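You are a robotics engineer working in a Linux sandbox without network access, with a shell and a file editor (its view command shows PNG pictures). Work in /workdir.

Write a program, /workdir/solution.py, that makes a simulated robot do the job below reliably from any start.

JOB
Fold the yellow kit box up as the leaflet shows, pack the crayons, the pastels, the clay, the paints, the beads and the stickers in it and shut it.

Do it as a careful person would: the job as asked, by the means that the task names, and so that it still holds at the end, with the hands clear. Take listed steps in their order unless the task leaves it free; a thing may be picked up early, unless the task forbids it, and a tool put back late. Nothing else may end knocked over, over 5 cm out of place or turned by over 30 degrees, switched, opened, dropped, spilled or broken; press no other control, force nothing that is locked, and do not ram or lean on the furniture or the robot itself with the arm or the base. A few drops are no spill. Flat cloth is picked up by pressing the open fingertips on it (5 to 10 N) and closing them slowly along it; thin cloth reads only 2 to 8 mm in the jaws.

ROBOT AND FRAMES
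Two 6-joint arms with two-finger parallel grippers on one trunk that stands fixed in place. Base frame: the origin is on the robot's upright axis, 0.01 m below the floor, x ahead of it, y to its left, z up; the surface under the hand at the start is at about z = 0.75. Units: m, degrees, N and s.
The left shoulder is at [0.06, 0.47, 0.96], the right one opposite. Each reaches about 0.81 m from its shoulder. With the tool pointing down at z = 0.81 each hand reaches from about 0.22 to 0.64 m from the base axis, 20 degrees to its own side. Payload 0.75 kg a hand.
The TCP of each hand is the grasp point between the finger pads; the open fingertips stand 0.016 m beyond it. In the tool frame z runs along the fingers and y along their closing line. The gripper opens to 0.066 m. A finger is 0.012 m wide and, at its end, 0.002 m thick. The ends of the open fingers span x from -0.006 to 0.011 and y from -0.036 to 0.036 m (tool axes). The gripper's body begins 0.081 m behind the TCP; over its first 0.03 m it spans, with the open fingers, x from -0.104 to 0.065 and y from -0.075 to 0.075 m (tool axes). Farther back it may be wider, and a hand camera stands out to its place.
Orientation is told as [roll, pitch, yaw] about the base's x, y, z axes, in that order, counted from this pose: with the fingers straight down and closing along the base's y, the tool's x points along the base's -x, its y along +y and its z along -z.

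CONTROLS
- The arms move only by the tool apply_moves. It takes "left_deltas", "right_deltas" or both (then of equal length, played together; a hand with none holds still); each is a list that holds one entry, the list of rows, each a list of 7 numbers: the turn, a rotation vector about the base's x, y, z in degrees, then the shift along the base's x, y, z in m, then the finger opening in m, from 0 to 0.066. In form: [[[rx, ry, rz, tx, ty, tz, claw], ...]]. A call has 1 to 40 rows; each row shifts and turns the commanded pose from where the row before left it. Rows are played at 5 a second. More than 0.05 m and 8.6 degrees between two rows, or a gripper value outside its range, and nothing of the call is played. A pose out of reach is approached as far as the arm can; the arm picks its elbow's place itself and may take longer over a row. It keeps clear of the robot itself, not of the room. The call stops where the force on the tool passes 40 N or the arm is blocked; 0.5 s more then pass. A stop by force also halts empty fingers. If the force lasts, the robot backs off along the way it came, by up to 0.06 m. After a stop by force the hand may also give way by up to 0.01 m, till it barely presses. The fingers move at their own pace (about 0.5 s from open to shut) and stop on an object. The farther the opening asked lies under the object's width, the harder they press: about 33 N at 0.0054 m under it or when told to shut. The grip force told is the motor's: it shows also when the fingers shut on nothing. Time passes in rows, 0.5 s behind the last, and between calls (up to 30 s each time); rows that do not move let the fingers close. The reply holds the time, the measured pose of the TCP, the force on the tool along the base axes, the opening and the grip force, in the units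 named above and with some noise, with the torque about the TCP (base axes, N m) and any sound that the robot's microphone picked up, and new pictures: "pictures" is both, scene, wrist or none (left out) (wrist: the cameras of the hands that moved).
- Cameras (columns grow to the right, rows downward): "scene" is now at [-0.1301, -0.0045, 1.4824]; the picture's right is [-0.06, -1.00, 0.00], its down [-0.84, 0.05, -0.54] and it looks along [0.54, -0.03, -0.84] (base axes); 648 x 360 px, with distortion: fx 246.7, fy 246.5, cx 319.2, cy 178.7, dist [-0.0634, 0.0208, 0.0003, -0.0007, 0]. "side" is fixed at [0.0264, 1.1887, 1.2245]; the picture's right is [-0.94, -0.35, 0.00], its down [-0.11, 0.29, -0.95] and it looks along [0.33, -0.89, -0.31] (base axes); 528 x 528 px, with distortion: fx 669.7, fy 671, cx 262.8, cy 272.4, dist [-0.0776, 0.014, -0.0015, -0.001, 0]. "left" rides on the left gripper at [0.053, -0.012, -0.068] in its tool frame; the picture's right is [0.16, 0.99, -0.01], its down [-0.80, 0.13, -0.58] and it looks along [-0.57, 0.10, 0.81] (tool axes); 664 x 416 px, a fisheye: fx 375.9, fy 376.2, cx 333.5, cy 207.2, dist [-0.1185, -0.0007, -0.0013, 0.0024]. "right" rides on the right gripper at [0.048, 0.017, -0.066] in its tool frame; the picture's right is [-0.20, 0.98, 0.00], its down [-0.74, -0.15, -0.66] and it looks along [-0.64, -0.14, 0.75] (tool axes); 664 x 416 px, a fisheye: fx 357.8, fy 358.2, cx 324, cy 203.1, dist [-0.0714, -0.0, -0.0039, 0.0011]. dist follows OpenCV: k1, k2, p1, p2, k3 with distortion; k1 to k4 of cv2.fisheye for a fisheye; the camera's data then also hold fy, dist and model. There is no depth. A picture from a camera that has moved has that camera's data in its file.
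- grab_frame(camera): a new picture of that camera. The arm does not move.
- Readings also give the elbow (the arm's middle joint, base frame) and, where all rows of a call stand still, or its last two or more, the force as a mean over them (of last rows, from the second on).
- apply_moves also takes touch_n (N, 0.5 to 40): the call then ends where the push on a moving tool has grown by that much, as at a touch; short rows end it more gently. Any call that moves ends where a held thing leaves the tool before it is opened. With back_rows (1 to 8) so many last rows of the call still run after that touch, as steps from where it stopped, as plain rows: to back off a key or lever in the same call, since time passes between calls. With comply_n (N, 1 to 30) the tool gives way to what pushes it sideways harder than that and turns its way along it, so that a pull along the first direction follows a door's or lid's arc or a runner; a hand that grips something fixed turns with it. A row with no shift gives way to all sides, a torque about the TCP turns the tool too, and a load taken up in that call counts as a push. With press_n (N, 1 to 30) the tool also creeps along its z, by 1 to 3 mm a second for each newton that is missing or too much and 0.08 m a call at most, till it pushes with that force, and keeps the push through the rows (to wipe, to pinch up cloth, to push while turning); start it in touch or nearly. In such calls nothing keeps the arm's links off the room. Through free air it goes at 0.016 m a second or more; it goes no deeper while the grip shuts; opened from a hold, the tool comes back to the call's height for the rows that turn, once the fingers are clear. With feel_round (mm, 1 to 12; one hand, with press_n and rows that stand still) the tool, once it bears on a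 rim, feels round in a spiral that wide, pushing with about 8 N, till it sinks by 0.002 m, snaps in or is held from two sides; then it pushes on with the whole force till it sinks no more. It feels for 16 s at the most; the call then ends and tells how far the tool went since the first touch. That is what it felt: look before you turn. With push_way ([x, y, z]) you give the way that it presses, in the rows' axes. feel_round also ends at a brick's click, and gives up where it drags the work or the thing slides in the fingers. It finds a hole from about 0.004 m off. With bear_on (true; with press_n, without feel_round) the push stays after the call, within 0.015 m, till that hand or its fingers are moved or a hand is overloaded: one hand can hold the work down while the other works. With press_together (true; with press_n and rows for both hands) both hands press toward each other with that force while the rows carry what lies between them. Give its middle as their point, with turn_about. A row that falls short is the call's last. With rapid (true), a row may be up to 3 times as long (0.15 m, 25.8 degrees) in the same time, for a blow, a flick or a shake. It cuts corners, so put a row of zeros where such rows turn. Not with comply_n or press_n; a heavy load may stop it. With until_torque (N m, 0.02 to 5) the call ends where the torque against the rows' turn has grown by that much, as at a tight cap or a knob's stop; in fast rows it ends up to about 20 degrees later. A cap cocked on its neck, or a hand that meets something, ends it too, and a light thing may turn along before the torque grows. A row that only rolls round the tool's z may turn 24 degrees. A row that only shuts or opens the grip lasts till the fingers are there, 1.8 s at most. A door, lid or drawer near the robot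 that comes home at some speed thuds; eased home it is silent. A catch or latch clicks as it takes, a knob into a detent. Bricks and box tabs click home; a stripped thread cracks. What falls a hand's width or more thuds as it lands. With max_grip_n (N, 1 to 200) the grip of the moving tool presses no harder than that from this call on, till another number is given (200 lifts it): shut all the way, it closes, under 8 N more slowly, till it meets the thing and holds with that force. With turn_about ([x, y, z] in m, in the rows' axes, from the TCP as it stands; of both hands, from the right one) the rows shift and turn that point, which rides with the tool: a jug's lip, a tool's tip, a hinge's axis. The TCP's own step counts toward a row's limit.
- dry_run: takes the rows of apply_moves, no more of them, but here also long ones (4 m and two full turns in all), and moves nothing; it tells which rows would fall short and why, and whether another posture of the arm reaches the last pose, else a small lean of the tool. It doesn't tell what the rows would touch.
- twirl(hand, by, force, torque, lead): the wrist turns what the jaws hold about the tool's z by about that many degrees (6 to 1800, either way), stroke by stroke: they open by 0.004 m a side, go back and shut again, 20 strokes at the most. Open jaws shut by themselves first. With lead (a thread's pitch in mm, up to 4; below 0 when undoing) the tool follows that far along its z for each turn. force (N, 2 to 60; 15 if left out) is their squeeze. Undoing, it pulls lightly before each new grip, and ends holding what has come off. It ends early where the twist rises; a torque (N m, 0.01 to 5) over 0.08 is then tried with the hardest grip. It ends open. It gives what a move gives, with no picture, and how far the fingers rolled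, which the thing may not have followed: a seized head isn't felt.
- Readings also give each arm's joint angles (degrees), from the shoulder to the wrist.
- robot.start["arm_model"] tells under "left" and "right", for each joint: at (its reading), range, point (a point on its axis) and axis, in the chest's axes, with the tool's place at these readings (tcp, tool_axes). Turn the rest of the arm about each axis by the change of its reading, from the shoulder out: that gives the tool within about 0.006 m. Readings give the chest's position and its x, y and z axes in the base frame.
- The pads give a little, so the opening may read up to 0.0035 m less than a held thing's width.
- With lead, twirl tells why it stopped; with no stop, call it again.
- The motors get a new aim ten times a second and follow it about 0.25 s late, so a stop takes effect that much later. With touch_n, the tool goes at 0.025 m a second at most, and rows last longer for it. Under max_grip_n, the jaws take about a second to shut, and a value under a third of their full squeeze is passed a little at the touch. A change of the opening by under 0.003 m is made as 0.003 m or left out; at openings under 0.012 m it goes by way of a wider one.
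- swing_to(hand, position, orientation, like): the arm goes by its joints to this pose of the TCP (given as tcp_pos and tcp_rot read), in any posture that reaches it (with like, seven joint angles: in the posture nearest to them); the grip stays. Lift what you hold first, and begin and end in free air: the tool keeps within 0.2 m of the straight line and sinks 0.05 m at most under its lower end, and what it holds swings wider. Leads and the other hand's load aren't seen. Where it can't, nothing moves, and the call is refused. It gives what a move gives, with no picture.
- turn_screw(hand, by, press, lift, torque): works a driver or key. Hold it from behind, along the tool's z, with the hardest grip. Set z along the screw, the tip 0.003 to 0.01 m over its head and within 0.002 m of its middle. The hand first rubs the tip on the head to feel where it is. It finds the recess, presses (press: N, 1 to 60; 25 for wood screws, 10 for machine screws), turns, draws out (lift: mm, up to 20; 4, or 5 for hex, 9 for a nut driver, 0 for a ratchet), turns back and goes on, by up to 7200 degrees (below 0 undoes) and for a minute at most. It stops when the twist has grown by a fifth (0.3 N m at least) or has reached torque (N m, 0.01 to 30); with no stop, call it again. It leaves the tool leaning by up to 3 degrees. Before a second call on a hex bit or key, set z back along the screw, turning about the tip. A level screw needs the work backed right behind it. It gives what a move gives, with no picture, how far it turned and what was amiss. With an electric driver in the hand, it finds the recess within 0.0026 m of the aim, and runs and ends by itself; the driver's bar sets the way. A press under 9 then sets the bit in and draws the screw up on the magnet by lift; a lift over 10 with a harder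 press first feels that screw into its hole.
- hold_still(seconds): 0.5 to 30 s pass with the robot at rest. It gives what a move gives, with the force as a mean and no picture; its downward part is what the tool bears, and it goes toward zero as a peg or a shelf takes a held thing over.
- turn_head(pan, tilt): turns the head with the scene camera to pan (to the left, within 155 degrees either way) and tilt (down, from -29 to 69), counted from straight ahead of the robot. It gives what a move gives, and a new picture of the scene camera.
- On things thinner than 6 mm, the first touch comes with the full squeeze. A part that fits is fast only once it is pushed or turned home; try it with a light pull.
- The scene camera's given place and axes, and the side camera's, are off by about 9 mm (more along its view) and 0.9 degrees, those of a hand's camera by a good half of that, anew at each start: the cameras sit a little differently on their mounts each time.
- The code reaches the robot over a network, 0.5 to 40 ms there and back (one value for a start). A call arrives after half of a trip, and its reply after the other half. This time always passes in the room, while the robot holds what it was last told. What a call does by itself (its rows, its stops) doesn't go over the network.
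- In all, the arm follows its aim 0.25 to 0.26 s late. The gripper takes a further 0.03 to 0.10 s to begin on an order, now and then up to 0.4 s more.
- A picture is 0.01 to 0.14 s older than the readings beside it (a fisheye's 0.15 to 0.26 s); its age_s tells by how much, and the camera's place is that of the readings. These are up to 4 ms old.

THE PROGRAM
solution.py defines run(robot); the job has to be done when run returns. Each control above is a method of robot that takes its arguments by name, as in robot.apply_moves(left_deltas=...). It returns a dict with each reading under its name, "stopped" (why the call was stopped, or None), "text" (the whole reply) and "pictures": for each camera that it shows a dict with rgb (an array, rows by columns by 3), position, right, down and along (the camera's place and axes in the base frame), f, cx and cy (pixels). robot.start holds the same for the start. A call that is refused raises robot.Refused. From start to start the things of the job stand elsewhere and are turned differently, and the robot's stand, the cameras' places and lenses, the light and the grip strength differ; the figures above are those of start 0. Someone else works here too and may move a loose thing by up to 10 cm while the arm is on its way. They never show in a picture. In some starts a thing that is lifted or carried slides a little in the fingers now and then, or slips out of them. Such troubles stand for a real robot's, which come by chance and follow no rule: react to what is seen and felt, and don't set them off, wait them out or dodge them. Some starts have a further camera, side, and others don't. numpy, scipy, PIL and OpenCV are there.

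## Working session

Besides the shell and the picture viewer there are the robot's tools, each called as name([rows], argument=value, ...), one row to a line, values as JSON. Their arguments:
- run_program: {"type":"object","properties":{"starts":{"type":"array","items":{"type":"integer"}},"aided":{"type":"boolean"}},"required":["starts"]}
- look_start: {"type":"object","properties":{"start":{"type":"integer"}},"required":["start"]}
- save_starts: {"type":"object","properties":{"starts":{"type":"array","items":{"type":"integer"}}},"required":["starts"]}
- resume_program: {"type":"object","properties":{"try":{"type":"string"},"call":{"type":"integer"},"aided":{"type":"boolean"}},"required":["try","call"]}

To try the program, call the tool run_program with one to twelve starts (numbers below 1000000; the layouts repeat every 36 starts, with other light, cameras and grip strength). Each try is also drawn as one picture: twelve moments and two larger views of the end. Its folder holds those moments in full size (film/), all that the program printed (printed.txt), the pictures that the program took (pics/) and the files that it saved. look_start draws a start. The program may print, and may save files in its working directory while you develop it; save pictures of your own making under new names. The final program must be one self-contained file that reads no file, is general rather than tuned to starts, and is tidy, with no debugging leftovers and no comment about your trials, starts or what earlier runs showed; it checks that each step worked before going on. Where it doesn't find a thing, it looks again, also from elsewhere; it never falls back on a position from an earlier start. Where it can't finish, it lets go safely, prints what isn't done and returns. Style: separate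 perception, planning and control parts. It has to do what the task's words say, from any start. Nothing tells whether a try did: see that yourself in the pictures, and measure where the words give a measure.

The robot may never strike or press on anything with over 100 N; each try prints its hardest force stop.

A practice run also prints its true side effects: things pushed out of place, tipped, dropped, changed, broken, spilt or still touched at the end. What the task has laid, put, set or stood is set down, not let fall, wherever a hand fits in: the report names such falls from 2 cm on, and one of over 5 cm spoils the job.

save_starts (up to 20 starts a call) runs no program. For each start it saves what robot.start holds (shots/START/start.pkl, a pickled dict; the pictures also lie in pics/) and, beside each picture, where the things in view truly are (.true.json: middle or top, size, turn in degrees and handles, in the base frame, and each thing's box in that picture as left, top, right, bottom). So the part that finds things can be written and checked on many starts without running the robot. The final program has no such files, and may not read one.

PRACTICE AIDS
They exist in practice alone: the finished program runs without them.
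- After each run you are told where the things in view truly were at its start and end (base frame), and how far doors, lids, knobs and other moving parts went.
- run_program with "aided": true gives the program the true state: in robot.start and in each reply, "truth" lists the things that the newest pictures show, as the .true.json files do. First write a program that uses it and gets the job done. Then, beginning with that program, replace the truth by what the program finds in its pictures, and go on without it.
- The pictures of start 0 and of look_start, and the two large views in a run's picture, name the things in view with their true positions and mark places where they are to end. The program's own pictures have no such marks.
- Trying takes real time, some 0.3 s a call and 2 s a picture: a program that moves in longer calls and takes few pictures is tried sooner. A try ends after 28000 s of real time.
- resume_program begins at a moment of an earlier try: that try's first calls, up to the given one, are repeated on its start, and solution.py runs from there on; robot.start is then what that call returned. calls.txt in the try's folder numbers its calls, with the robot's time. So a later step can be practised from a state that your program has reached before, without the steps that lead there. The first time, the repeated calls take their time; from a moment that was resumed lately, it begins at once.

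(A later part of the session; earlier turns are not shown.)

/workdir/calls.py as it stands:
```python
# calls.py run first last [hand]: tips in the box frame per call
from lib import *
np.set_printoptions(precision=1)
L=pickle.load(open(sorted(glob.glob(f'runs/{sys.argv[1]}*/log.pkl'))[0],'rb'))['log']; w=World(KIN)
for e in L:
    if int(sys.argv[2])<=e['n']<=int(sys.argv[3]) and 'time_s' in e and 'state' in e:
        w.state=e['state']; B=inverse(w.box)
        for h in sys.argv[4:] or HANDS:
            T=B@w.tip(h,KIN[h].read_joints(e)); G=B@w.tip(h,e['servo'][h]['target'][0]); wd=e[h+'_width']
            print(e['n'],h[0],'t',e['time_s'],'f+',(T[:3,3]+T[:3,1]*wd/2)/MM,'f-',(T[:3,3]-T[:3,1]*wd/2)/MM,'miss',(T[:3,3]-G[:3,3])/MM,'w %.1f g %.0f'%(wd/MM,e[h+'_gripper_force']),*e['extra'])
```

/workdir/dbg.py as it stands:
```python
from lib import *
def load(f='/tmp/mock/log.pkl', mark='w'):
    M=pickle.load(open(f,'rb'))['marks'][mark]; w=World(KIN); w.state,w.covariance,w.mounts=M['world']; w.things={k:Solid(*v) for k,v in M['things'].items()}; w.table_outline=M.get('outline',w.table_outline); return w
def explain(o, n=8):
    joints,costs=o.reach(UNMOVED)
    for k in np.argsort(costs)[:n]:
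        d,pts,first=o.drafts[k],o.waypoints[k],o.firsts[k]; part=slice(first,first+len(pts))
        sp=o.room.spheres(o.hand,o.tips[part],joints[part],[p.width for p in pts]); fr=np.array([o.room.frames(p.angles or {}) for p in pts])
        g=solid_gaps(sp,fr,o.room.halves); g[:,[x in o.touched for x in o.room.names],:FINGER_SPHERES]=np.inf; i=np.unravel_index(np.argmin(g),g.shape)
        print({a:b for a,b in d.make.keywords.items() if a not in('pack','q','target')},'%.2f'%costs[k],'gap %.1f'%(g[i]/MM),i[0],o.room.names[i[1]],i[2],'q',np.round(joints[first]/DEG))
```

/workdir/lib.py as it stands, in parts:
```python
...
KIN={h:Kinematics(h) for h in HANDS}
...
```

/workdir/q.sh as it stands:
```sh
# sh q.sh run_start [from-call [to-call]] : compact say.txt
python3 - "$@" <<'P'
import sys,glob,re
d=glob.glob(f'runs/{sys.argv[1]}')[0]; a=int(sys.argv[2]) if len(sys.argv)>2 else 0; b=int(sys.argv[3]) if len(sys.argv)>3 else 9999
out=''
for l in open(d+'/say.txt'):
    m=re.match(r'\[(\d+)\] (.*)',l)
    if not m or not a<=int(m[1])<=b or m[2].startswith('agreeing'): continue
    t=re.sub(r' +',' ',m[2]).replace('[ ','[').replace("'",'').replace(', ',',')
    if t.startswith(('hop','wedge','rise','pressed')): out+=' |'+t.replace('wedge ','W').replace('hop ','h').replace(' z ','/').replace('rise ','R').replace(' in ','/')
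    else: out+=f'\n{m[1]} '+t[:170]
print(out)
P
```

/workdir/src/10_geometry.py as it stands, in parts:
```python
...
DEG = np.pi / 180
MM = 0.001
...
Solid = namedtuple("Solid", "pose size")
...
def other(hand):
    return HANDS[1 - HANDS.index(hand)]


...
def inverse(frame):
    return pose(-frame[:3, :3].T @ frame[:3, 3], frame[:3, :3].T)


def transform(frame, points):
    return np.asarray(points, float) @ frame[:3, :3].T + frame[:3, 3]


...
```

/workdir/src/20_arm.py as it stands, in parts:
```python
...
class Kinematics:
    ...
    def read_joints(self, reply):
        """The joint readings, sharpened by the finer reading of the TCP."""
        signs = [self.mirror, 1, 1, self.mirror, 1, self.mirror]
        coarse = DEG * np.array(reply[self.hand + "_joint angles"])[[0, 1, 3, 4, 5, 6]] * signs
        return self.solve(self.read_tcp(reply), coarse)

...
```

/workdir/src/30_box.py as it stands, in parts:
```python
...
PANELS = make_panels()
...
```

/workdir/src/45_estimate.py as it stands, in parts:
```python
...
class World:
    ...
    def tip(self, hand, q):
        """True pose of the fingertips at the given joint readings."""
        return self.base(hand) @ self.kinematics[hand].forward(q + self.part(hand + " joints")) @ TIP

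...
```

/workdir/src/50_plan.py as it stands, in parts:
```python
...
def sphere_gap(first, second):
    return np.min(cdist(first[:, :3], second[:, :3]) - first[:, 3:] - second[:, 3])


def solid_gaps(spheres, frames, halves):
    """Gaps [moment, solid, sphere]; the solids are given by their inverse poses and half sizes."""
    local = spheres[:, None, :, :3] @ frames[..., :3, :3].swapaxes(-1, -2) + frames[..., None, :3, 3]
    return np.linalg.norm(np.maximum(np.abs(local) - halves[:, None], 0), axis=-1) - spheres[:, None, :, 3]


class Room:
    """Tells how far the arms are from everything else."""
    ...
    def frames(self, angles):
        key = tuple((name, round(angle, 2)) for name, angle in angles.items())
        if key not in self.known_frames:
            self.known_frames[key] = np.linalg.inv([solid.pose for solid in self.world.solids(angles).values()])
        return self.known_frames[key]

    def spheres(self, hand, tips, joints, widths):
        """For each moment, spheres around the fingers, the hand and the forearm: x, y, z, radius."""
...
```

run_program(starts=[32,66,22,56,50,2,41,11], aided=true)

```text
start 32: the program ran to its end; ended at 1433 s after 588 calls; force stops 0; side effects: none; picture: runs/069_start32/film.png
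truly, at the start (base frame, m): yellow kit box middle [0.478, 0.03, 0.732], turned 177.0 degrees; crayons middle [0.35, 0.398, 0.74], turned 39.0 degrees; yellow kit box inside top [0.478, 0.028, 0.734], turned 177.0 degrees; pastels middle [0.494, -0.466, 0.74], turned 153.0 degrees; clay middle [0.713, 0.405, 0.741], turned 106.0 degrees; paints middle [0.497, -0.379, 0.74], turned -147.0 degrees; beads middle [0.528, 0.394, 0.741], turned -86.0 degrees; stickers middle [0.371, -0.44, 0.739], turned 82.0 degrees; yellow kit box right back ear middle [0.35, -0.079, 0.732], turned to 0.0 degrees (shut 90.0, open 0.0); yellow kit box right lid wing middle [0.353, -0.195, 0.732], turned to 0.0 degrees (shut 90.0, open 0.0); yellow kit box back wall middle [0.471, -0.087, 0.732], turned to -0.0 degrees (shut 90.0, open 0.0); yellow kit box right side middle [0.356, 0.037, 0.732], turned to 0.0 degrees (shut 90.0, open 0.0); yellow kit box lid middle [0.464, -0.198, 0.732], turned to 0.0 degrees (shut 90.0, open 0.0); yellow kit box right front ear middle [0.363, 0.154, 0.732], turned to -0.0 degrees (shut 90.0, open 0.0); yellow kit box lid flap middle [0.458, -0.305, 0.732], turned to 0.0 degrees (shut 90.0, open 0.0); yellow kit box front wall middle [0.485, 0.146, 0.732], turned to -0.0 degrees (shut 90.0, open 0.0)
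truly, at the end (base frame, m): yellow kit box middle [0.381, 0.021, 0.732], turned -170.0 degrees; crayons middle [0.422, 0.058, 0.743], turned 101.0 degrees; yellow kit box inside top [0.382, 0.02, 0.734], turned -170.0 degrees; pastels middle [0.494, -0.466, 0.74], turned 153.0 degrees; clay middle [0.364, 0.061, 0.744], turned 101.0 degrees; paints middle [0.497, -0.379, 0.74], turned -147.0 degrees; beads middle [0.528, 0.394, 0.741], turned -86.0 degrees; stickers middle [0.371, -0.44, 0.739], turned 82.0 degrees; yellow kit box lid flap middle [0.44, -0.3, 0.749], turned to 52.4 degrees (shut 90.0, open 0.0); yellow kit box left front ear middle [0.432, 0.121, 0.758], turned to 89.6 degrees (shut 90.0, open 0.0); yellow kit box left lid wing middle [0.511, -0.19, 0.752], turned to 99.0 degrees (shut 90.0, open 0.0); yellow kit box wall top middle [0.365, 0.108, 0.783], turned to 84.9 degrees (shut 90.0, open 0.0); yellow kit box right lid wing middle [0.336, -0.223, 0.752], turned to 98.7 degrees (shut 90.0, open 0.0); yellow kit box front wall middle [0.365, 0.112, 0.758], turned to 89.4 degrees (shut 90.0, open 0.0); yellow kit box lid middle [0.423, -0.203, 0.732], turned to -0.0 degrees (shut 90.0, open 0.0); yellow kit box inner wall middle [0.366, 0.105, 0.759], turned to 94.3 degrees (shut 90.0, open 0.0)
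truly, parts that move: yellow kit box right back ear turns from 90 (shut) to 0 (open) degrees: 0 at the start, -13.3 to 155 on the way, 91.2 at the end; yellow kit box right lid wing turns from 90 (shut) to 0 (open) degrees: 0 at the start, 0 to 167.3 on the way, 98.7 at the end; yellow kit box back wall turns from 90 (shut) to 0 (open) degrees: -0 at the start, -0.7 to 0.6 on the way, 0 at the end; yellow kit box right side turns from 90 (shut) to 0 (open) degrees: 0 at the start, 0 to 141 on the way, 89.3 at the end; yellow kit box lid turns from 90 (shut) to 0 (open) degrees: 0 at the start, 0 to 0.1 on the way, -0 at the end; yellow kit box right front ear turns from 90 (shut) to 0 (open) degrees: -0 at the start, -13.4 to 137.7 on the way, 89.6 at the end; yellow kit box lid flap turns from 90 (shut) to 0 (open) degrees: 0 at the start, 0 to 92.6 on the way, 52.4 at the end; yellow kit box front wall turns from 90 (shut) to 0 (open) degrees: -0 at the start, -0 to 90.5 on the way, 89.4 at the end

start 66: the program ran to its end; ended at 601 s after 254 calls; force stops 0; side effects: none; picture: runs/069_start66/film.png
truly, at the start (base frame, m): yellow kit box middle [0.473, 0.088, 0.748], turned -170.0 degrees; crayons middle [0.378, 0.382, 0.755], turned -69.0 degrees; yellow kit box inside top [0.473, 0.086, 0.75], turned -170.0 degrees; pastels middle [0.466, -0.408, 0.756], turned 69.0 degrees; clay middle [0.536, 0.455, 0.757], turned 29.0 degrees; paints middle [0.654, 0.439, 0.756], turned -143.0 degrees; beads middle [0.416, -0.33, 0.757], turned 87.0 degrees; stickers middle [0.355, -0.273, 0.754], turned -157.0 degrees; yellow kit box right front ear middle [0.333, 0.183, 0.748], turned to -0.0 degrees (shut 90.0, open 0.0); yellow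 kit box wall top middle [0.448, 0.231, 0.748], turned to -0.0 degrees (shut 90.0, open 0.0); yellow kit box inner wall middle [0.443, 0.259, 0.748], turned to 0.0 degrees (shut 90.0, open 0.0); yellow kit box front wall middle [0.453, 0.203, 0.748], turned to -0.0 degrees (shut 90.0, open 0.0); yellow kit box right back ear middle [0.373, -0.047, 0.748], turned to 0.0 degrees (shut 90.0, open 0.0); yellow kit box right side middle [0.353, 0.067, 0.748], turned to 0.0 degrees (shut 90.0, open 0.0); yellow kit box right lid wing middle [0.403, -0.159, 0.748], turned to 0.0 degrees (shut 90.0, open 0.0); yellow kit box left front ear middle [0.572, 0.225, 0.748], turned to -0.0 degrees (shut 90.0, open 0.0)
truly, at the end (base frame, m): yellow kit box middle [0.427, 0.011, 0.748], turned -143.0 degrees; crayons middle [0.378, 0.382, 0.755], turned -69.0 degrees; yellow kit box inside top [0.428, 0.009, 0.75], turned -143.0 degrees; pastels middle [0.466, -0.408, 0.756], turned 69.0 degrees; clay middle [0.536, 0.455, 0.757], turned 29.0 degrees; paints middle [0.654, 0.439, 0.756], turned -143.0 degrees; beads middle [0.416, -0.33, 0.757], turned 87.0 degrees; stickers middle [0.355, -0.273, 0.754], turned -157.0 degrees; yellow kit box inner wall middle [0.363, 0.095, 0.812], turned to 15.8 degrees (shut 90.0, open 0.0); yellow kit box wall top middle [0.353, 0.108, 0.79], turned to 63.8 degrees (shut 90.0, open 0.0); yellow kit box front wall middle [0.362, 0.097, 0.768], turned to 50.2 degrees (shut 90.0, open 0.0); yellow kit box left front ear middle [0.427, 0.126, 0.775], turned to 83.5 degrees (shut 90.0, open 0.0); yellow kit box right front ear middle [0.316, 0.042, 0.775], turned to 84.0 degrees (shut 90.0, open 0.0); yellow kit box right side middle [0.348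, -0.049, 0.773], turned to 86.1 degrees (shut 90.0, open 0.0); yellow kit box right back ear middle [0.412, -0.145, 0.773], turned to -14.0 degrees (shut 90.0, open 0.0); yellow kit box back wall middle [0.497, -0.082, 0.748], turned to 0.0 degrees (shut 90.0, open 0.0)
truly, parts that move: yellow kit box right front ear turns from 90 (shut) to 0 (open) degrees: -0 at the start, -32 to 136.7 on the way, 84 at the end; yellow kit box wall top turns from 90 (shut) to 0 (open) degrees: -0 at the start, -0 to 100.8 on the way, 63.8 at the end; yellow kit box inner wall turns from 90 (shut) to 0 (open) degrees: 0 at the start, 0 to 39 on the way, 15.8 at the end; yellow kit box front wall turns from 90 (shut) to 0 (open) degrees: -0 at the start, -0 to 91.6 on the way, 50.2 at the end; yellow kit box right back ear turns from 90 (shut) to 0 (open) degrees: 0 at the start, -31.9 to 0 on the way, -14 at the end; yellow kit box right side turns from 90 (shut) to 0 (open) degrees: 0 at the start, 0 to 147.7 on the way, 86.1 at the end; yellow kit box right lid wing turns from 90 (shut) to 0 (open) degrees: 0 at the start, 0 to 0.1 on the way, 0.1 at the end; yellow kit box left front ear turns from 90 (shut) to 0 (open) degrees: -0 at the start, -28.7 to 136.9 on the way, 83.5 at the end

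start 22: the program ran to its end; ended at 1671 s after 738 calls; force stops 2, the hardest at 83 N; side effects: none; picture: runs/069_start22/film.png
truly, at the start (base frame, m): yellow kit box middle [0.364, 0.208, 0.736], turned -179.0 degrees; crayons middle [0.417, 0.517, 0.743], turned 122.0 degrees; yellow kit box inside top [0.364, 0.207, 0.738], turned -179.0 degrees; pastels middle [0.438, -0.211, 0.744], turned 129.0 degrees; clay middle [0.269, 0.457, 0.745], turned 68.0 degrees; paints middle [0.242, 0.55, 0.744], turned 112.0 degrees; beads middle [0.388, -0.304, 0.745], turned -6.0 degrees; stickers middle [0.543, -0.378, 0.743], turned 26.0 degrees; yellow kit box front wall middle [0.363, 0.325, 0.736], turned to -0.0 degrees (shut 90.0, open 0.0); yellow kit box wall top middle [0.363, 0.353, 0.736], turned to -0.0 degrees (shut 90.0, open 0.0); yellow kit box inner wall middle [0.362, 0.381, 0.736], turned to 0.0 degrees (shut 90.0, open 0.0); yellow kit box left front ear middle [0.484, 0.327, 0.736], turned to -0.0 degrees (shut 90.0, open 0.0); yellow kit box right lid wing middle [0.256, -0.025, 0.736], turned to 0.0 degrees (shut 90.0, open 0.0); yellow kit box lid middle [0.367, -0.02, 0.736], turned to 0.0 degrees (shut 90.0, open 0.0); yellow kit box left side middle [0.486, 0.21, 0.736], turned to 0.0 degrees (shut 90.0, open 0.0); yellow kit box right front ear middle [0.241, 0.324, 0.736], turned to -0.0 degrees (shut 90.0, open 0.0)
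truly, at the end (base frame, m): yellow kit box middle [0.392, 0.025, 0.736], turned -170.0 degrees; crayons middle [0.433, 0.061, 0.746], turned 100.0 degrees; yellow kit box inside top [0.393, 0.023, 0.738], turned -170.0 degrees; pastels middle [0.348, -0.028, 0.747], turned -80.0 degrees; clay middle [0.382, 0.064, 0.748], turned -78.0 degrees; paints middle [0.331, 0.058, 0.747], turned 102.0 degrees; beads middle [0.455, -0.019, 0.748], turned -79.0 degrees; stickers middle [0.403, -0.032, 0.746], turned 99.0 degrees; yellow kit box wall top middle [0.377, 0.112, 0.787], turned to 83.5 degrees (shut 90.0, open 0.0); yellow kit box lid middle [0.394, 0.018, 0.783], turned to 94.5 degrees (shut 90.0, open 0.0); yellow kit box back wall middle [0.409, -0.067, 0.762], turned to 87.7 degrees (shut 90.0, open 0.0); yellow kit box left back ear middle [0.476, -0.05, 0.762], turned to 89.4 degrees (shut 90.0, open 0.0); yellow kit box inner wall middle [0.377, 0.108, 0.763], turned to 95.6 degrees (shut 90.0, open 0.0); yellow kit box lid flap middle [0.378, 0.103, 0.759], turned to 85.2 degrees (shut 90.0, open 0.0); yellow kit box front wall middle [0.376, 0.115, 0.762], turned to 89.5 degrees (shut 90.0, open 0.0); yellow kit box left front ear middle [0.443, 0.124, 0.762], turned to 89.6 degrees (shut 90.0, open 0.0)
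truly, parts that move: yellow kit box front wall turns from 90 (shut) to 0 (open) degrees: -0 at the start, -0 to 90.8 on the way, 89.5 at the end; yellow kit box wall top turns from 90 (shut) to 0 (open) degrees: -0 at the start, -0 to 98.2 on the way, 83.5 at the end; yellow kit box inner wall turns from 90 (shut) to 0 (open) degrees: 0 at the start, 0 to 98.7 on the way, 95.6 at the end; yellow kit box left front ear turns from 90 (shut) to 0 (open) degrees: -0 at the start, -26.6 to 133 on the way, 89.6 at the end; yellow kit box right lid wing turns from 90 (shut) to 0 (open) degrees: 0 at the start, 0 to 169.7 on the way, 98.8 at the end; yellow kit box lid turns from 90 (shut) to 0 (open) degrees: 0 at the start, -1.9 to 94.6 on the way, 94.5 at the end; yellow kit box left side turns from 90 (shut) to 0 (open) degrees: 0 at the start, 0 to 145.8 on the way, 88.9 at the end; yellow kit box right front ear turns from 90 (shut) to 0 (open) degrees: -0 at the start, -59.3 to 138.3 on the way, 89.6 at the end

start 56: the program ran to its end; ended at 1886 s after 826 calls; force stops 2, the hardest at 42 N; side effects: none; picture: runs/069_start56/film.png
truly, at the start (base frame, m): yellow kit box middle [0.361, -0.043, 0.739], turned 153.0 degrees; crayons middle [0.273, 0.444, 0.746], turned 61.0 degrees; yellow kit box inside top [0.36, -0.044, 0.74], turned 153.0 degrees; pastels middle [0.626, -0.38, 0.747], turned -55.0 degrees; clay middle [0.513, 0.419, 0.749], turned 107.0 degrees; paints middle [0.651, -0.174, 0.746], turned -61.0 degrees; beads middle [0.41, -0.449, 0.748], turned -64.0 degrees; stickers middle [0.273, 0.293, 0.745], turned 165.0 degrees; yellow kit box left back ear middle [0.415, -0.202, 0.739], turned to 0.0 degrees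 (shut 90.0, open 0.0); yellow kit box back wall middle [0.307, -0.146, 0.739], turned to -0.0 degrees (shut 90.0, open 0.0); yellow kit box left side middle [0.469, -0.098, 0.739], turned to 0.0 degrees (shut 90.0, open 0.0); yellow kit box left lid wing middle [0.354, -0.3, 0.739], turned to 0.0 degrees (shut 90.0, open 0.0); yellow kit box lid middle [0.256, -0.246, 0.739], turned to -0.0 degrees (shut 90.0, open 0.0); yellow kit box right front ear middle [0.306, 0.118, 0.739], turned to -0.0 degrees (shut 90.0, open 0.0); yellow kit box right back ear middle [0.199, -0.09, 0.739], turned to 0.0 degrees (shut 90.0, open 0.0); yellow kit box right lid wing middle [0.155, -0.197, 0.739], turned to 0.0 degrees (shut 90.0, open 0.0)
truly, at the end (base frame, m): yellow kit box middle [0.377, 0.029, 0.739], turned -156.0 degrees; crayons middle [0.406, 0.075, 0.749], turned 113.0 degrees; yellow kit box inside top [0.377, 0.027, 0.74], turned -156.0 degrees; pastels middle [0.348, -0.03, 0.75], turned -66.0 degrees; clay middle [0.353, 0.065, 0.752], turned 115.0 degrees; paints middle [0.31, 0.04, 0.749], turned -66.0 degrees; beads middle [0.451, 0.002, 0.751], turned 114.0 degrees; stickers middle [0.403, -0.022, 0.748], turned -65.0 degrees; yellow kit box lid middle [0.38, 0.022, 0.786], turned to 94.5 degrees (shut 90.0, open 0.0); yellow kit box wall top middle [0.341, 0.11, 0.789], turned to 81.6 degrees (shut 90.0, open 0.0); yellow kit box left lid wing middle [0.459, 0.061, 0.766], turned to 101.0 degrees (shut 90.0, open 0.0); yellow kit box inner wall middle [0.342, 0.106, 0.765], turned to 97.5 degrees (shut 90.0, open 0.0); yellow kit box left front ear middle [0.402, 0.137, 0.764], turned to 89.6 degrees (shut 90.0, open 0.0); yellow kit box left side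 middle [0.465, 0.068, 0.764], turned to 89.6 degrees (shut 90.0, open 0.0); yellow kit box lid flap middle [0.344, 0.102, 0.762], turned to 85.3 degrees (shut 90.0, open 0.0); yellow kit box front wall middle [0.339, 0.113, 0.764], turned to 89.5 degrees (shut 90.0, open 0.0)
truly, parts that move: yellow kit box left back ear turns from 90 (shut) to 0 (open) degrees: 0 at the start, -27.9 to 147.6 on the way, 89.4 at the end; yellow kit box back wall turns from 90 (shut) to 0 (open) degrees: -0 at the start, -0.2 to 90.5 on the way, 87.7 at the end; yellow kit box left side turns from 90 (shut) to 0 (open) degrees: 0 at the start, 0 to 146.6 on the way, 89.6 at the end; yellow kit box left lid wing turns from 90 (shut) to 0 (open) degrees: 0 at the start, 0 to 172 on the way, 101 at the end; yellow kit box lid turns from 90 (shut) to 0 (open) degrees: -0 at the start, -1.8 to 94.5 on the way, 94.5 at the end; yellow kit box right front ear turns from 90 (shut) to 0 (open) degrees: -0 at the start, -40.6 to 133.6 on the way, 89.6 at the end; yellow kit box right back ear turns from 90 (shut) to 0 (open) degrees: 0 at the start, -40.6 to 153 on the way, 89.7 at the end; yellow kit box right lid wing turns from 90 (shut) to 0 (open) degrees: 0 at the start, 0 to 162.8 on the way, 95.2 at the end

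start 50: the program ran to its end; ended at 1531 s after 698 calls; force stops 0; side effects: none; picture: runs/069_start50/film.png
truly, at the start (base frame, m): yellow kit box middle [0.443, 0.137, 0.734], turned 178.0 degrees; crayons middle [0.318, 0.474, 0.741], turned -138.0 degrees; yellow kit box inside top [0.443, 0.135, 0.736], turned 178.0 degrees; pastels middle [0.654, -0.35, 0.742], turned 104.0 degrees; clay middle [0.455, 0.42, 0.743], turned -113.0 degrees; paints middle [0.438, -0.362, 0.742], turned -131.0 degrees; beads middle [0.631, -0.115, 0.743], turned -78.0 degrees; stickers middle [0.552, 0.46, 0.741], turned -88.0 degrees; yellow kit box right lid wing middle [0.326, -0.092, 0.734], turned to 0.0 degrees (shut 90.0, open 0.0); yellow kit box right back ear middle [0.319, 0.024, 0.734], turned to 0.0 degrees (shut 90.0, open 0.0); yellow kit box inner wall middle [0.448, 0.31, 0.734], turned to 0.0 degrees (shut 90.0, open 0.0); yellow kit box wall top middle [0.447, 0.282, 0.734], turned to -0.0 degrees (shut 90.0, open 0.0); yellow kit box front wall middle [0.446, 0.253, 0.734], turned to -0.0 degrees (shut 90.0, open 0.0); yellow kit box lid middle [0.437, -0.092, 0.734], turned to 0.0 degrees (shut 90.0, open 0.0); yellow kit box right front ear middle [0.325, 0.257, 0.734], turned to -0.0 degrees (shut 90.0, open 0.0); yellow kit box back wall middle [0.44, 0.02, 0.734], turned to -0.0 degrees (shut 90.0, open 0.0)
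truly, at the end (base frame, m): yellow kit box middle [0.375, 0.034, 0.734], turned -176.0 degrees; crayons middle [0.42, 0.069, 0.744], turned -86.0 degrees; yellow kit box inside top [0.375, 0.033, 0.736], turned -176.0 degrees; pastels middle [0.33, -0.016, 0.745], turned 93.0 degrees; clay middle [0.369, 0.078, 0.746], turned 98.0 degrees; paints middle [0.319, 0.068, 0.745], turned -87.0 degrees; beads middle [0.434, -0.019, 0.746], turned -88.0 degrees; stickers middle [0.382, -0.014, 0.744], turned 92.0 degrees; yellow kit box right lid wing middle [0.287, 0.026, 0.772], turned to 100.7 degrees (shut 90.0, open 0.0); yellow kit box right back ear middle [0.312, -0.059, 0.76], turned to 89.4 degrees (shut 90.0, open 0.0); yellow kit box lid middle [0.376, 0.027, 0.791], turned to 88.2 degrees (shut 90.0, open 0.0); yellow kit box right side middle [0.278, 0.028, 0.759], turned to 88.9 degrees (shut 90.0, open 0.0); yellow kit box back wall middle [0.381, -0.058, 0.759], turned to 87.2 degrees (shut 90.0, open 0.0); yellow kit box right front ear middle [0.302, 0.118, 0.76], turned to 89.6 degrees (shut 90.0, open 0.0); yellow kit box left back ear middle [0.45, -0.049, 0.76], turned to 89.4 degrees (shut 90.0, open 0.0); yellow kit box wall top middle [0.369, 0.123, 0.785], turned to 81.1 degrees (shut 90.0, open 0.0)
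truly, parts that move: yellow kit box right lid wing turns from 90 (shut) to 0 (open) degrees: 0 at the start, 0 to 172 on the way, 100.7 at the end; yellow kit box right back ear turns from 90 (shut) to 0 (open) degrees: 0 at the start, -27.9 to 153.7 on the way, 89.4 at the end; yellow kit box inner wall turns from 90 (shut) to 0 (open) degrees: 0 at the start, 0 to 109.2 on the way, 98 at the end; yellow kit box wall top turns from 90 (shut) to 0 (open) degrees: -0 at the start, -0 to 98.6 on the way, 81.1 at the end; yellow kit box front wall turns from 90 (shut) to 0 (open) degrees: -0 at the start, -0 to 91 on the way, 89.5 at the end; yellow kit box lid turns from 90 (shut) to 0 (open) degrees: 0 at the start, -1.6 to 88.6 on the way, 88.2 at the end; yellow kit box right front ear turns from 90 (shut) to 0 (open) degrees: -0 at the start, -11.8 to 130.8 on the way, 89.6 at the end; yellow kit box back wall turns from 90 (shut) to 0 (open) degrees: -0 at the start, -0.3 to 90.5 on the way, 87.2 at the end

start 2: the program ran to its end; ended at 1574 s after 709 calls; force stops 0; side effects: none; picture: runs/069_start2/film.png
truly, at the start (base frame, m): yellow kit box middle [0.41, 0.113, 0.738], turned -176.0 degrees; crayons middle [0.263, 0.439, 0.745], turned -94.0 degrees; yellow kit box inside top [0.41, 0.112, 0.739], turned -176.0 degrees; pastels middle [0.6, -0.34, 0.746], turned 26.0 degrees; clay middle [0.386, -0.341, 0.747], turned -25.0 degrees; paints middle [0.466, -0.4, 0.746], turned 159.0 degrees; beads middle [0.695, 0.271, 0.748], turned 13.0 degrees; stickers middle [0.306, 0.334, 0.744], turned 11.0 degrees; yellow kit box front wall middle [0.401, 0.23, 0.738], turned to -0.0 degrees (shut 90.0, open 0.0); yellow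 kit box wall top middle [0.399, 0.258, 0.738], turned to -0.0 degrees (shut 90.0, open 0.0); yellow kit box inner wall middle [0.397, 0.286, 0.738], turned to 0.0 degrees (shut 90.0, open 0.0); yellow kit box right front ear middle [0.28, 0.221, 0.738], turned to -0.0 degrees (shut 90.0, open 0.0); yellow kit box right lid wing middle [0.316, -0.126, 0.738], turned to 0.0 degrees (shut 90.0, open 0.0); yellow kit box right side middle [0.288, 0.104, 0.738], turned to 0.0 degrees (shut 90.0, open 0.0); yellow kit box lid middle [0.427, -0.114, 0.738], turned to 0.0 degrees (shut 90.0, open 0.0); yellow kit box left front ear middle [0.522, 0.239, 0.738], turned to -0.0 degrees (shut 90.0, open 0.0)
truly, at the end (base frame, m): yellow kit box middle [0.342, 0.059, 0.738], turned -172.0 degrees; crayons middle [0.383, 0.095, 0.748], turned -83.0 degrees; yellow kit box inside top [0.343, 0.057, 0.739], turned -172.0 degrees; pastels middle [0.299, 0.008, 0.749], turned 97.0 degrees; clay middle [0.333, 0.098, 0.75], turned -79.0 degrees; paints middle [0.282, 0.088, 0.749], turned 99.0 degrees; beads middle [0.401, 0.014, 0.751], turned -82.0 degrees; stickers middle [0.355, 0.007, 0.747], turned 95.0 degrees; yellow kit box right back ear middle [0.286, -0.038, 0.763], turned to 89.6 degrees (shut 90.0, open 0.0); yellow kit box right front ear middle [0.264, 0.137, 0.763], turned to 89.6 degrees (shut 90.0, open 0.0); yellow kit box wall top middle [0.331, 0.147, 0.788], turned to 83.2 degrees (shut 90.0, open 0.0); yellow kit box right lid wing middle [0.253, 0.043, 0.767], turned to 93.7 degrees (shut 90.0, open 0.0); yellow kit box right side middle [0.247, 0.046, 0.763], turned to 89.4 degrees (shut 90.0, open 0.0); yellow kit box back wall middle [0.355, -0.033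, 0.763], turned to 87.6 degrees (shut 90.0, open 0.0); yellow kit box lid middle [0.343, 0.052, 0.786], turned to 93.5 degrees (shut 90.0, open 0.0); yellow kit box front wall middle [0.33, 0.15, 0.763], turned to 89.5 degrees (shut 90.0, open 0.0)
truly, parts that move: yellow kit box front wall turns from 90 (shut) to 0 (open) degrees: -0 at the start, -0 to 91.1 on the way, 89.5 at the end; yellow kit box wall top turns from 90 (shut) to 0 (open) degrees: -0 at the start, -0 to 98.1 on the way, 83.2 at the end; yellow kit box inner wall turns from 90 (shut) to 0 (open) degrees: 0 at the start, 0 to 99.3 on the way, 95.9 at the end; yellow kit box right front ear turns from 90 (shut) to 0 (open) degrees: -0 at the start, -17.2 to 134.7 on the way, 89.6 at the end; yellow kit box right lid wing turns from 90 (shut) to 0 (open) degrees: 0 at the start, 0 to 162.3 on the way, 93.7 at the end; yellow kit box right side turns from 90 (shut) to 0 (open) degrees: 0 at the start, 0 to 142.4 on the way, 89.4 at the end; yellow kit box lid turns from 90 (shut) to 0 (open) degrees: 0 at the start, -1.5 to 93.6 on the way, 93.5 at the end; yellow kit box left front ear turns from 90 (shut) to 0 (open) degrees: -0 at the start, -28.1 to 133.1 on the way, 89.6 at the end

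start 41: the program ran to its end; ended at 1497 s after 674 calls; force stops 1, the hardest at 40 N; side effects: none; picture: runs/069_start41/film.png
truly, at the start (base frame, m): yellow kit box middle [0.435, 0.031, 0.738], turned -161.0 degrees; crayons middle [0.486, -0.4, 0.747], turned 165.0 degrees; yellow kit box inside top [0.436, 0.029, 0.74], turned -161.0 degrees; pastels middle [0.714, 0.314, 0.747], turned 152.0 degrees; clay middle [0.489, 0.359, 0.748], turned -101.0 degrees; paints middle [0.321, 0.414, 0.746], turned -144.0 degrees; beads middle [0.636, -0.395, 0.747], turned -24.0 degrees; stickers middle [0.411, -0.359, 0.745], turned 71.0 degrees; yellow kit box right lid wing middle [0.405, -0.225, 0.738], turned to 0.0 degrees (shut 90.0, open 0.0); yellow kit box right front ear middle [0.282, 0.102, 0.738], turned to -0.0 degrees (shut 90.0, open 0.0); yellow kit box front wall middle [0.397, 0.141, 0.738], turned to -0.0 degrees (shut 90.0, open 0.0); yellow kit box wall top middle [0.388, 0.168, 0.738], turned to -0.0 degrees (shut 90.0, open 0.0); yellow kit box right back ear middle [0.358, -0.119, 0.738], turned to 0.0 degrees (shut 90.0, open 0.0); yellow kit box inner wall middle [0.379, 0.194, 0.738], turned to 0.0 degrees (shut 90.0, open 0.0); yellow kit box lid middle [0.51, -0.185, 0.738], turned to 0.0 degrees (shut 90.0, open 0.0); yellow kit box right side middle [0.32, -0.009, 0.738], turned to 0.0 degrees (shut 90.0, open 0.0)
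truly, at the end (base frame, m): yellow kit box middle [0.407, 0.002, 0.738], turned -167.0 degrees; crayons middle [0.446, 0.037, 0.75], turned -78.0 degrees; yellow kit box inside top [0.407, 0.0, 0.74], turned -167.0 degrees; pastels middle [0.365, -0.047, 0.75], turned 100.0 degrees; clay middle [0.389, 0.043, 0.751], turned -80.0 degrees; paints middle [0.349, 0.034, 0.749], turned 102.0 degrees; beads middle [0.472, -0.044, 0.75], turned 101.0 degrees; stickers middle [0.423, -0.057, 0.748], turned -80.0 degrees; yellow kit box wall top middle [0.387, 0.088, 0.789], turned to 85.7 degrees (shut 90.0, open 0.0); yellow kit box lid flap middle [0.389, 0.08, 0.782], turned to 90.2 degrees (shut 90.0, open 0.0); yellow kit box lid middle [0.409, -0.006, 0.796], turned to 88.0 degrees (shut 90.0, open 0.0); yellow kit box right back ear middle [0.36, -0.1, 0.764], turned to 89.4 degrees (shut 90.0, open 0.0); yellow kit box back wall middle [0.428, -0.088, 0.764], turned to 87.1 degrees (shut 90.0, open 0.0); yellow kit box right front ear middle [0.321, 0.073, 0.764], turned to 89.6 degrees (shut 90.0, open 0.0); yellow kit box inner wall middle [0.388, 0.084, 0.764], turned to 93.4 degrees (shut 90.0, open 0.0); yellow kit box front wall middle [0.386, 0.091, 0.764], turned to 89.4 degrees (shut 90.0, open 0.0)
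truly, parts that move: yellow kit box right lid wing turns from 90 (shut) to 0 (open) degrees: 0 at the start, 0 to 172 on the way, 101.7 at the end; yellow kit box right front ear turns from 90 (shut) to 0 (open) degrees: -0 at the start, -45.7 to 136.4 on the way, 89.6 at the end; yellow kit box front wall turns from 90 (shut) to 0 (open) degrees: -0 at the start, -0 to 90.5 on the way, 89.4 at the end; yellow kit box wall top turns from 90 (shut) to 0 (open) degrees: -0 at the start, -0 to 98.1 on the way, 85.7 at the end; yellow kit box right back ear turns from 90 (shut) to 0 (open) degrees: 0 at the start, -45.7 to 153.6 on the way, 89.4 at the end; yellow kit box inner wall turns from 90 (shut) to 0 (open) degrees: 0 at the start, 0 to 109.9 on the way, 93.4 at the end; yellow kit box lid turns from 90 (shut) to 0 (open) degrees: 0 at the start, 0 to 88.3 on the way, 88 at the end; yellow kit box right side turns from 90 (shut) to 0 (open) degrees: 0 at the start, 0 to 151.1 on the way, 89.2 at the end

start 11: the program ran to its end; ended at 1734 s after 790 calls; force stops 0; side effects: none; picture: runs/069_start11/film.png
truly, at the start (base frame, m): yellow kit box middle [0.462, 0.087, 0.74], turned 138.0 degrees; crayons middle [0.295, 0.301, 0.748], turned 38.0 degrees; yellow kit box inside top [0.461, 0.085, 0.742], turned 138.0 degrees; pastels middle [0.447, -0.481, 0.748], turned -43.0 degrees; clay middle [0.304, 0.409, 0.749], turned 113.0 degrees; paints middle [0.386, 0.33, 0.747], turned 92.0 degrees; beads middle [0.459, -0.277, 0.749], turned 24.0 degrees; stickers middle [0.319, -0.374, 0.746], turned -167.0 degrees; yellow kit box lid middle [0.309, -0.083, 0.74], turned to 0.0 degrees (shut 90.0, open 0.0); yellow kit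 box left lid wing middle [0.39, -0.16, 0.74], turned to 0.0 degrees (shut 90.0, open 0.0); yellow kit box lid flap middle [0.238, -0.162, 0.74], turned to 0.0 degrees (shut 90.0, open 0.0); yellow kit box right side middle [0.372, 0.168, 0.74], turned to 0.0 degrees (shut 90.0, open 0.0); yellow kit box right back ear middle [0.294, 0.082, 0.74], turned to 0.0 degrees (shut 90.0, open 0.0); yellow kit box back wall middle [0.384, 0.0, 0.74], turned to -0.0 degrees (shut 90.0, open 0.0); yellow kit box left back ear middle [0.474, -0.081, 0.74], turned to 0.0 degrees (shut 90.0, open 0.0); yellow kit box right lid wing middle [0.224, -0.011, 0.74], turned to 0.0 degrees (shut 90.0, open 0.0)
truly, at the end (base frame, m): yellow kit box middle [0.418, 0.031, 0.74], turned 165.0 degrees; crayons middle [0.471, 0.048, 0.751], turned 76.0 degrees; yellow kit box inside top [0.417, 0.029, 0.742], turned 165.0 degrees; pastels middle [0.357, 0.001, 0.751], turned -105.0 degrees; clay middle [0.421, 0.072, 0.752], turned -105.0 degrees; paints middle [0.373, 0.084, 0.75], turned 76.0 degrees; beads middle [0.454, -0.037, 0.752], turned 75.0 degrees; stickers middle [0.407, -0.021, 0.749], turned -104.0 degrees; yellow kit box right back ear middle [0.329, -0.037, 0.765], turned to 90.0 degrees (shut 90.0, open 0.0); yellow kit box right side middle [0.324, 0.056, 0.765], turned to 89.6 degrees (shut 90.0, open 0.0); yellow kit box right lid wing middle [0.331, 0.05, 0.768], turned to 101.0 degrees (shut 90.0, open 0.0); yellow kit box back wall middle [0.394, -0.059, 0.765], turned to 87.9 degrees (shut 90.0, open 0.0); yellow kit box lid middle [0.416, 0.024, 0.787], turned to 94.3 degrees (shut 90.0, open 0.0); yellow kit box right front ear middle [0.375, 0.134, 0.765],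 turned to 89.6 degrees (shut 90.0, open 0.0); yellow kit box left back ear middle [0.461, -0.072, 0.765], turned to 90.0 degrees (shut 90.0, open 0.0); yellow kit box wall top middle [0.441, 0.116, 0.791], turned to 82.1 degrees (shut 90.0, open 0.0)
truly, parts that move: yellow kit box lid turns from 90 (shut) to 0 (open) degrees: 0 at the start, -1.7 to 94.3 on the way, 94.3 at the end; yellow kit box left lid wing turns from 90 (shut) to 0 (open) degrees: 0 at the start, 0 to 172 on the way, 87.2 at the end; yellow kit box lid flap turns from 90 (shut) to 0 (open) degrees: 0 at the start, 0 to 113.1 on the way, 85.6 at the end; yellow kit box right side turns from 90 (shut) to 0 (open) degrees: 0 at the start, 0 to 152.7 on the way, 89.6 at the end; yellow kit box right back ear turns from 90 (shut) to 0 (open) degrees: 0 at the start, -51.6 to 151 on the way, 90 at the end; yellow kit box back wall turns from 90 (shut) to 0 (open) degrees: -0 at the start, -0.1 to 90.5 on the way, 87.9 at the end; yellow kit box left back ear turns from 90 (shut) to 0 (open) degrees: 0 at the start, -11.5 to 148.6 on the way, 90 at the end; yellow kit box right lid wing turns from 90 (shut) to 0 (open) degrees: 0 at the start, 0 to 172 on the way, 101 at the end
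```

```bash
cd /workdir; from() { grep "mark $2" runs/069_start$1/say.txt | sed 's/\[\([0-9]*\)\].*/\1/'; }; echo "== 66"; sh q.sh 069_start66 $(from 66 e) | cut -c1-150; echo "== 32"; sh q.sh 069_start32 $(from 32 w) | cut -c1-100 | head -16; for s in 22 56 41; do echo "== $s"; sh q.sh 069_start$s | grep -B1 "! stopped" | grep -v "^--" | cut -c1-190; done; for s in 50 41; do echo "== $s"; sh q.sh 069_start$s | tail -6 | cut -c1-150; done
```

```text
== 66

158 seen err 1.4 -0.4 -0.1 rfe=78/76
158 == mark e t 356.4
158 plan front_rai l 1.84 [-0.025,0,-1] r 0.49 [0.0,0.04,28,50,180] |h-1.9/0.5 |W-0.0/0.4 |R11.6/0.6 |h-2.0/-0.8 |W-0.5/0.8
178 nip l at [-25.7 -132. 7.2] miss [-0.7 0.8 -2.5] push [0.2 1.2 -6.9] F [1 -21 18] w 20
179 nip TRUE iw=5.6 lfe=75.3 rbe=-14.0 rfe=76.5 rs=79.2 wt=100.8
191 seen err 0.8 0.6 0.4 fw=35/33 wt=49/52 iw=3/1
191 == mark f1 t 425.4
191 plan front_loc l 0.53 [-20,1] r 0.30 [0.0,0.06,15,25,180]
199 FAILED the inner wall does not roll over
206 seen err -0.3 -19.2 0.4 fw=73/50 wt=54/64 iw=104/14 rs=86/86 rfe=87/84 ls=88/nan lfe=85/84
206 plan front_loc l 0.68 [-20,1] r 0.34 [0.0,0.06,15,25,180]
214 FAILED the inner wall does not roll over
221 seen err -1.0 -20.0 0.3 fw=82/50 wt=52/64 iw=102/16 rs=86/86 rfe=90/84 ls=89/nan lfe=89/84
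221 plan front_loc l 0.69 [-20,1] r 0.35 [0.0,0.06,15,25,180]
229 FAILED the inner wall does not roll over
236 seen err -0.7 -20.9 0.2 fw=84/50 wt=73/64 iw=100/18 rs=86/86 rfe=90/84 ls=89/nan lfe=90/84
236 plan front_loc l 0.70 [-20,1] r 0.36 [0.0,0.06,15,25,180]
247 FAILED the inner wall does not roll over
254 seen err 2.1 -11.1 0.2 fw=74/50 wt=79/64 iw=100/16 rs=88/86 rfe=90/84 ls=85/nan lfe=90/84
254 Traceback run:2511 experiment:2569 fold_box:2412 work_off:2337 Failure(the front wall does not stay folded)
== 32

393 seen err 0.2 0.6 0.0 rlw=99/99
393 == mark w t 942.5
393 plan dragging l 0.05 [right side,0,0,-1]
408 seen err 1.2 0.5 0.0 lf=46/52
416 pack crayons err [0.5 -2. 0.8] turn 0 w 51 in box [-38.9 -376.4 8. ]
416 plan handling l 0.33 [12,1]
435 pack crayons err [-1.3 -0.3 1. ] turn 1 w 51 in box [-47.9 -29. 11. ]
440 pack clay err [1.2 -3. 1.3] turn 1 w 35 in box [-397.1 -317.4 9. ]
440 plan raking l 5.00 [180,33,-1]
453 pack clay err [0.8 -3.8 1.2] turn 1 w 35 in box [-311.6 -333.2 9. ]
453 plan handling l 0.37 [12,-1]
478 pack clay err [-0.4 -0.8 1.1] turn 0 w 35 in box [8.6 -42.5 12. ]
489 pack beads False True
500 pack beads False True
511 pack beads False True
== 22
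195 plan front_loc l 0.05 [0,1] r 0.47 [0.0,0.06,28,25,180]
206 ! stopped in row 3 (left hand): the held thing left the tool; the comman
268 plan ear_foldi r 1.49 [right back ear,30,20,1] l 0.97 [0.0,-0.01,28,-50,180]
272 ! stopped in row 2 (right hand): FORCE at 83 N (the readings are from af
347 plan flap_fold r 1.42 [right lid wing,0,30,-1,20] l 0.90 [0.0,0.17,28,-25,180] |h-0.7/-0.8 |W-0.9/0.3 |R3.5/-0.6 |h-2.3/-1.0 |W-0.2/0.4 |h-4.6/-0.9 |h-4.9/-2.1 |h-5.2/-3.2
370 ! stopped in row 6 (right hand): FORCE at 40 N (the readings are from af
== 56
184 plan front_loc l 0.07 [0,1] r 0.17 [0.0,0.06,15,-25,180]
193 ! stopped in row 5 (left hand): the held thing left the tool; the comman
372 plan flap_fold r 0.81 [right lid wing,0.025,30,-1,20] l 0.81 [0.04,0.2,38,-25,180] |h0.9/1.5 |W3.6/0.5 |R2.7/3.6 |h-1.1/0.5 |W0.2/-0.0 |h-5.1/-0.9 |h-5.1/-1.9 |h-5.1/-2.9
402 ! stopped in row 6 (right hand): FORCE at 40 N (the readings are from af
409 plan flap_fold r 0.83 [right lid wing,0.025,30,-1,20] l 0.80 [0.04,0.2,38,-25,180] |h-0.1/1.8 |W5.3/0.7 |R3.9/5.7 |h-1.5/0.1 |W0.4/0.2 |h-2.9/-1.1 |W3.0/1.2
435 ! stopped in row 10 (right hand): FORCE at 42 N (the readings are from a
793 seen err 1.2 0.1 -0.1 bw=88/90 l=72/68
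801 ! stopped in row 22 (left hand): the held thing left the tool; the comma
== 41
173 plan front_loc l 0.27 [-10,1] r 0.27 [0.04,0.06,15,-25,180]
182 ! stopped in row 5 (left hand): the held thing left the tool; the comman
299 plan flap_fold r 0.38 [right lid wing,0,30,-1,20] l 0.45 [0.0,0.17,28,-25,180] |h-0.8/-0.7 |W0.7/0.6 |R2.3/0.6 |h-1.8/-0.8 |W-0.4/-0.1 |h-4.3/-0.9 |h-4.2/-1.9 |h-3.3/-2.7
327 ! stopped in row 6 (right hand): FORCE at 40 N (the readings are from af
== 50
671 hold l at [3.1 -69.1 64.2] miss [3.1 -0.2 -3.6] push [-0.7 3.3 1.2] F [-1 -4 -5] w 26
672 hold TRUE bw=86.9 fw=89.5 iw=98.1 lbe=89.4 lf=104.7 rbe=89.4 rfe=89.6 wt=81.0 |pressed 10.7 |pressed 10.6 |pressed 10.4
685 seen err 2.6 -1.8 0.2 bw=84/87 l=90/88
685 plan lid_press l 0.07 [10,0,0] r 0.00 [array([0.3,0.1,1.4,0. ,1.5,0. ])] |pressed 12.8 |pressed 12.6 |pressed 12.6
698 seen err 0.4 -0.3 0.3 bw=84/87 l=92/88
698 == mark l t 1530.6
== 41
638 plan lid_swing r 0.19 [0,0,-1,45] l 0.79 [0.05,30,1]
652 seen err 0.0 9.2 0.1 bw=96/87 l=63/70 rlw=108/102
660 hold l at [2.3 -70.7 68.3] miss [2.3 -1.8 0.4] push [0.7 1. 0.8] F [3 -9 5] w 29
661 hold TRUE bw=86.7 l=83.9 lbe=89.4 lf=100.6 rbe=89.4 |pressed 11.6 |pressed 11.3 |pressed 11.0
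674 seen err 0.4 -0.1 0.1 iw=100/93 bw=87/87 l=90/88
674 == mark l t 1497.2
```

```bash
cd /workdir && cat > st.py <<'E'
# st.py run : force stops with nearest solids
from dbg import *
np.set_printoptions(precision=0)
for d in sorted(glob.glob(f'runs/{sys.argv[1]}')):
  P=pickle.load(open(d+'/log.pkl','rb')); w=load(d+'/log.pkl','cal')
  for e in P['log']:
    if 'force' in str(e.get('stopped')) or str(e['n']) in sys.argv[2:]:
        h='left' if 'left hand' in str(e['stopped']) else 'right'; w.state=e['state']; w.things={k:Solid(*v) for k,v in e['things'].items()}; r=Room(w); q=KIN[h].read_joints(e)
        sp=r.spheres(h,w.tip(h,q)[None],q[None],[e[h+'_width']]); g=solid_gaps(sp,r.frames({}),r.halves)[0,len(PANELS):]; i=np.unravel_index(np.argmin(g),g.shape)
        o=other(h); qo=KIN[o].read_joints(e); so=r.spheres(o,w.tip(o,qo)[None],qo[None],[e[o+'_width']])
        print(d[5:],e['n'],h,len(e['kw'].get(h+'_deltas',[[]])[0]),'q',q/DEG,'tip',w.tip(h,q)[:3,3]/MM,'box',transform(inverse(w.box),w.tip(h,q)[:3,3])/MM,'F',np.array(e[h+'_wrist_force']),r.names[len(PANELS)+i[0]],i[1],'%.0f'%(g[i]/MM),'other %.0f'%(sphere_gap(sp[0],so[0])/MM),str(e['stopped'])[75:200])
E
python3 st.py '069*'; python3 st.py 069_start22 270 271 | head -2; python3 calls.py 069_start22 269 273
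```

```text
069_start22 272 right 2 q [ 64.  44.  88.  35.  23. -51.] tip [276.  56. 746.] box [110. 128.   8.] F [ 0. -0.  2.] base plate 25 12 other 120  N (the readings are from after the stop); the commanded pose is now the measured one
069_start22 370 right 12 q [ 47.  27. 130. 112.  14.  23.] tip [ 304. -138.  749.] box [113. 229.  11.] F [-2. -5.  5.] base plate 21 25 other 65  N (the readings are from after the stop); the commanded pose is now the measured one
069_start41 327 right 12 q [ 37.  37. 105.  59.  33.  56.] tip [374. -99. 749.] box [108. 228.  10.] F [-1. -2.  4.] stickers 30 90 other 72  N (the readings are from after the stop); the commanded pose is now the measured one
069_start56 402 right 12 q [ 35.  29. 123.  71.  28.  37.] tip [ 329. -158.  744.] box [106. 254.   9.] F [ 1.  1. -0.] base plate 21 69 other 66  N (the readings are from after the stop); the commanded pose is now the measured one
069_start56 435 right 13 q [ 33.  28. 116.  69.  27.  36.] tip [ 383. -141.  775.] box [ 47. 259.  40.] F [ 4.  2. -2.] base plate 21 114 other 49 2 N (the readings are from after the stop); the commanded pose is now the measured one
069_start22 270 right 7 q [ 65.  42.  87.  37.  23. -50.] tip [269.  75. 774.] box [120. 110.  37.] F [-8. -9. 26.] base plate 25 10 other 125 
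069_start22 271 right 2 q [ 65.  42.  87.  38.  23. -50.] tip [269.  75. 774.] box [120. 110.  36.] F [-8. -4. 29.] base plate 25 10 other 125 
269 l t 629.1 f+ [33.4 -5.9 78.5] f- [-31.9 -15.2  78.2] miss [ 0.7 -0.6 -2. ] w 66.0 g 0
269 r t 629.1 f+ [126.8 130.7  68.9] f- [ 86.6 129.2  66.7] miss [-0.5  2.7 -3.5] w 40.3 g 0
270 l t 631.0 f+ [29.9 -5.5 15.4] f- [-35.1 -14.6  16.4] miss [-2.6 -0.   2.6] w 65.7 g 0
270 r t 631.0 f+ [141.1 111.4  38.2] f- [ 99.  109.6  35.4] miss [ 16.7 -17.8  25.4] w 42.2 g 3
271 l t 631.9 f+ [29.9 -5.2 15.5] f- [-35.5 -14.4  16.6] miss [-2.8  0.2  2.7] w 66.0 g 0
271 r t 631.9 f+ [141.2 111.3  37.9] f- [ 99.2 109.5  35. ] miss [ 16.9 -17.8  25.1] w 42.2 g 4
272 l t 633.4 f+ [30.5 -5.4 13.1] f- [-34.8 -15.   13.7] miss [-2.1 -0.2  0.1] w 66.0 g 0 stopped in row 2 (right hand): the force on the tool passed its limit at 83 N (the readings are from after the stop); the commanded pose is now the measured one
272 r t 633.4 f+ [130.4 129.4   9.5] f- [ 90.3 127.1   7.3] miss [ 7.  0. -3.] w 40.3 g 0 stopped in row 2 (right hand): the force on the tool passed its limit at 83 N (the readings are from after the stop); the commanded pose is now the measured one
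273 l t 635.9 f+ [28.7 -4.6 83.5] f- [-36.6 -14.1  84.7] miss [-1.9  0.8  0.7] w 66.0 g 0
273 r t 635.9 f+ [130.4 129.4   9.5] f- [ 90.3 127.1   7.3] miss [-0.  0. -0.] w 40.3 g 0
```

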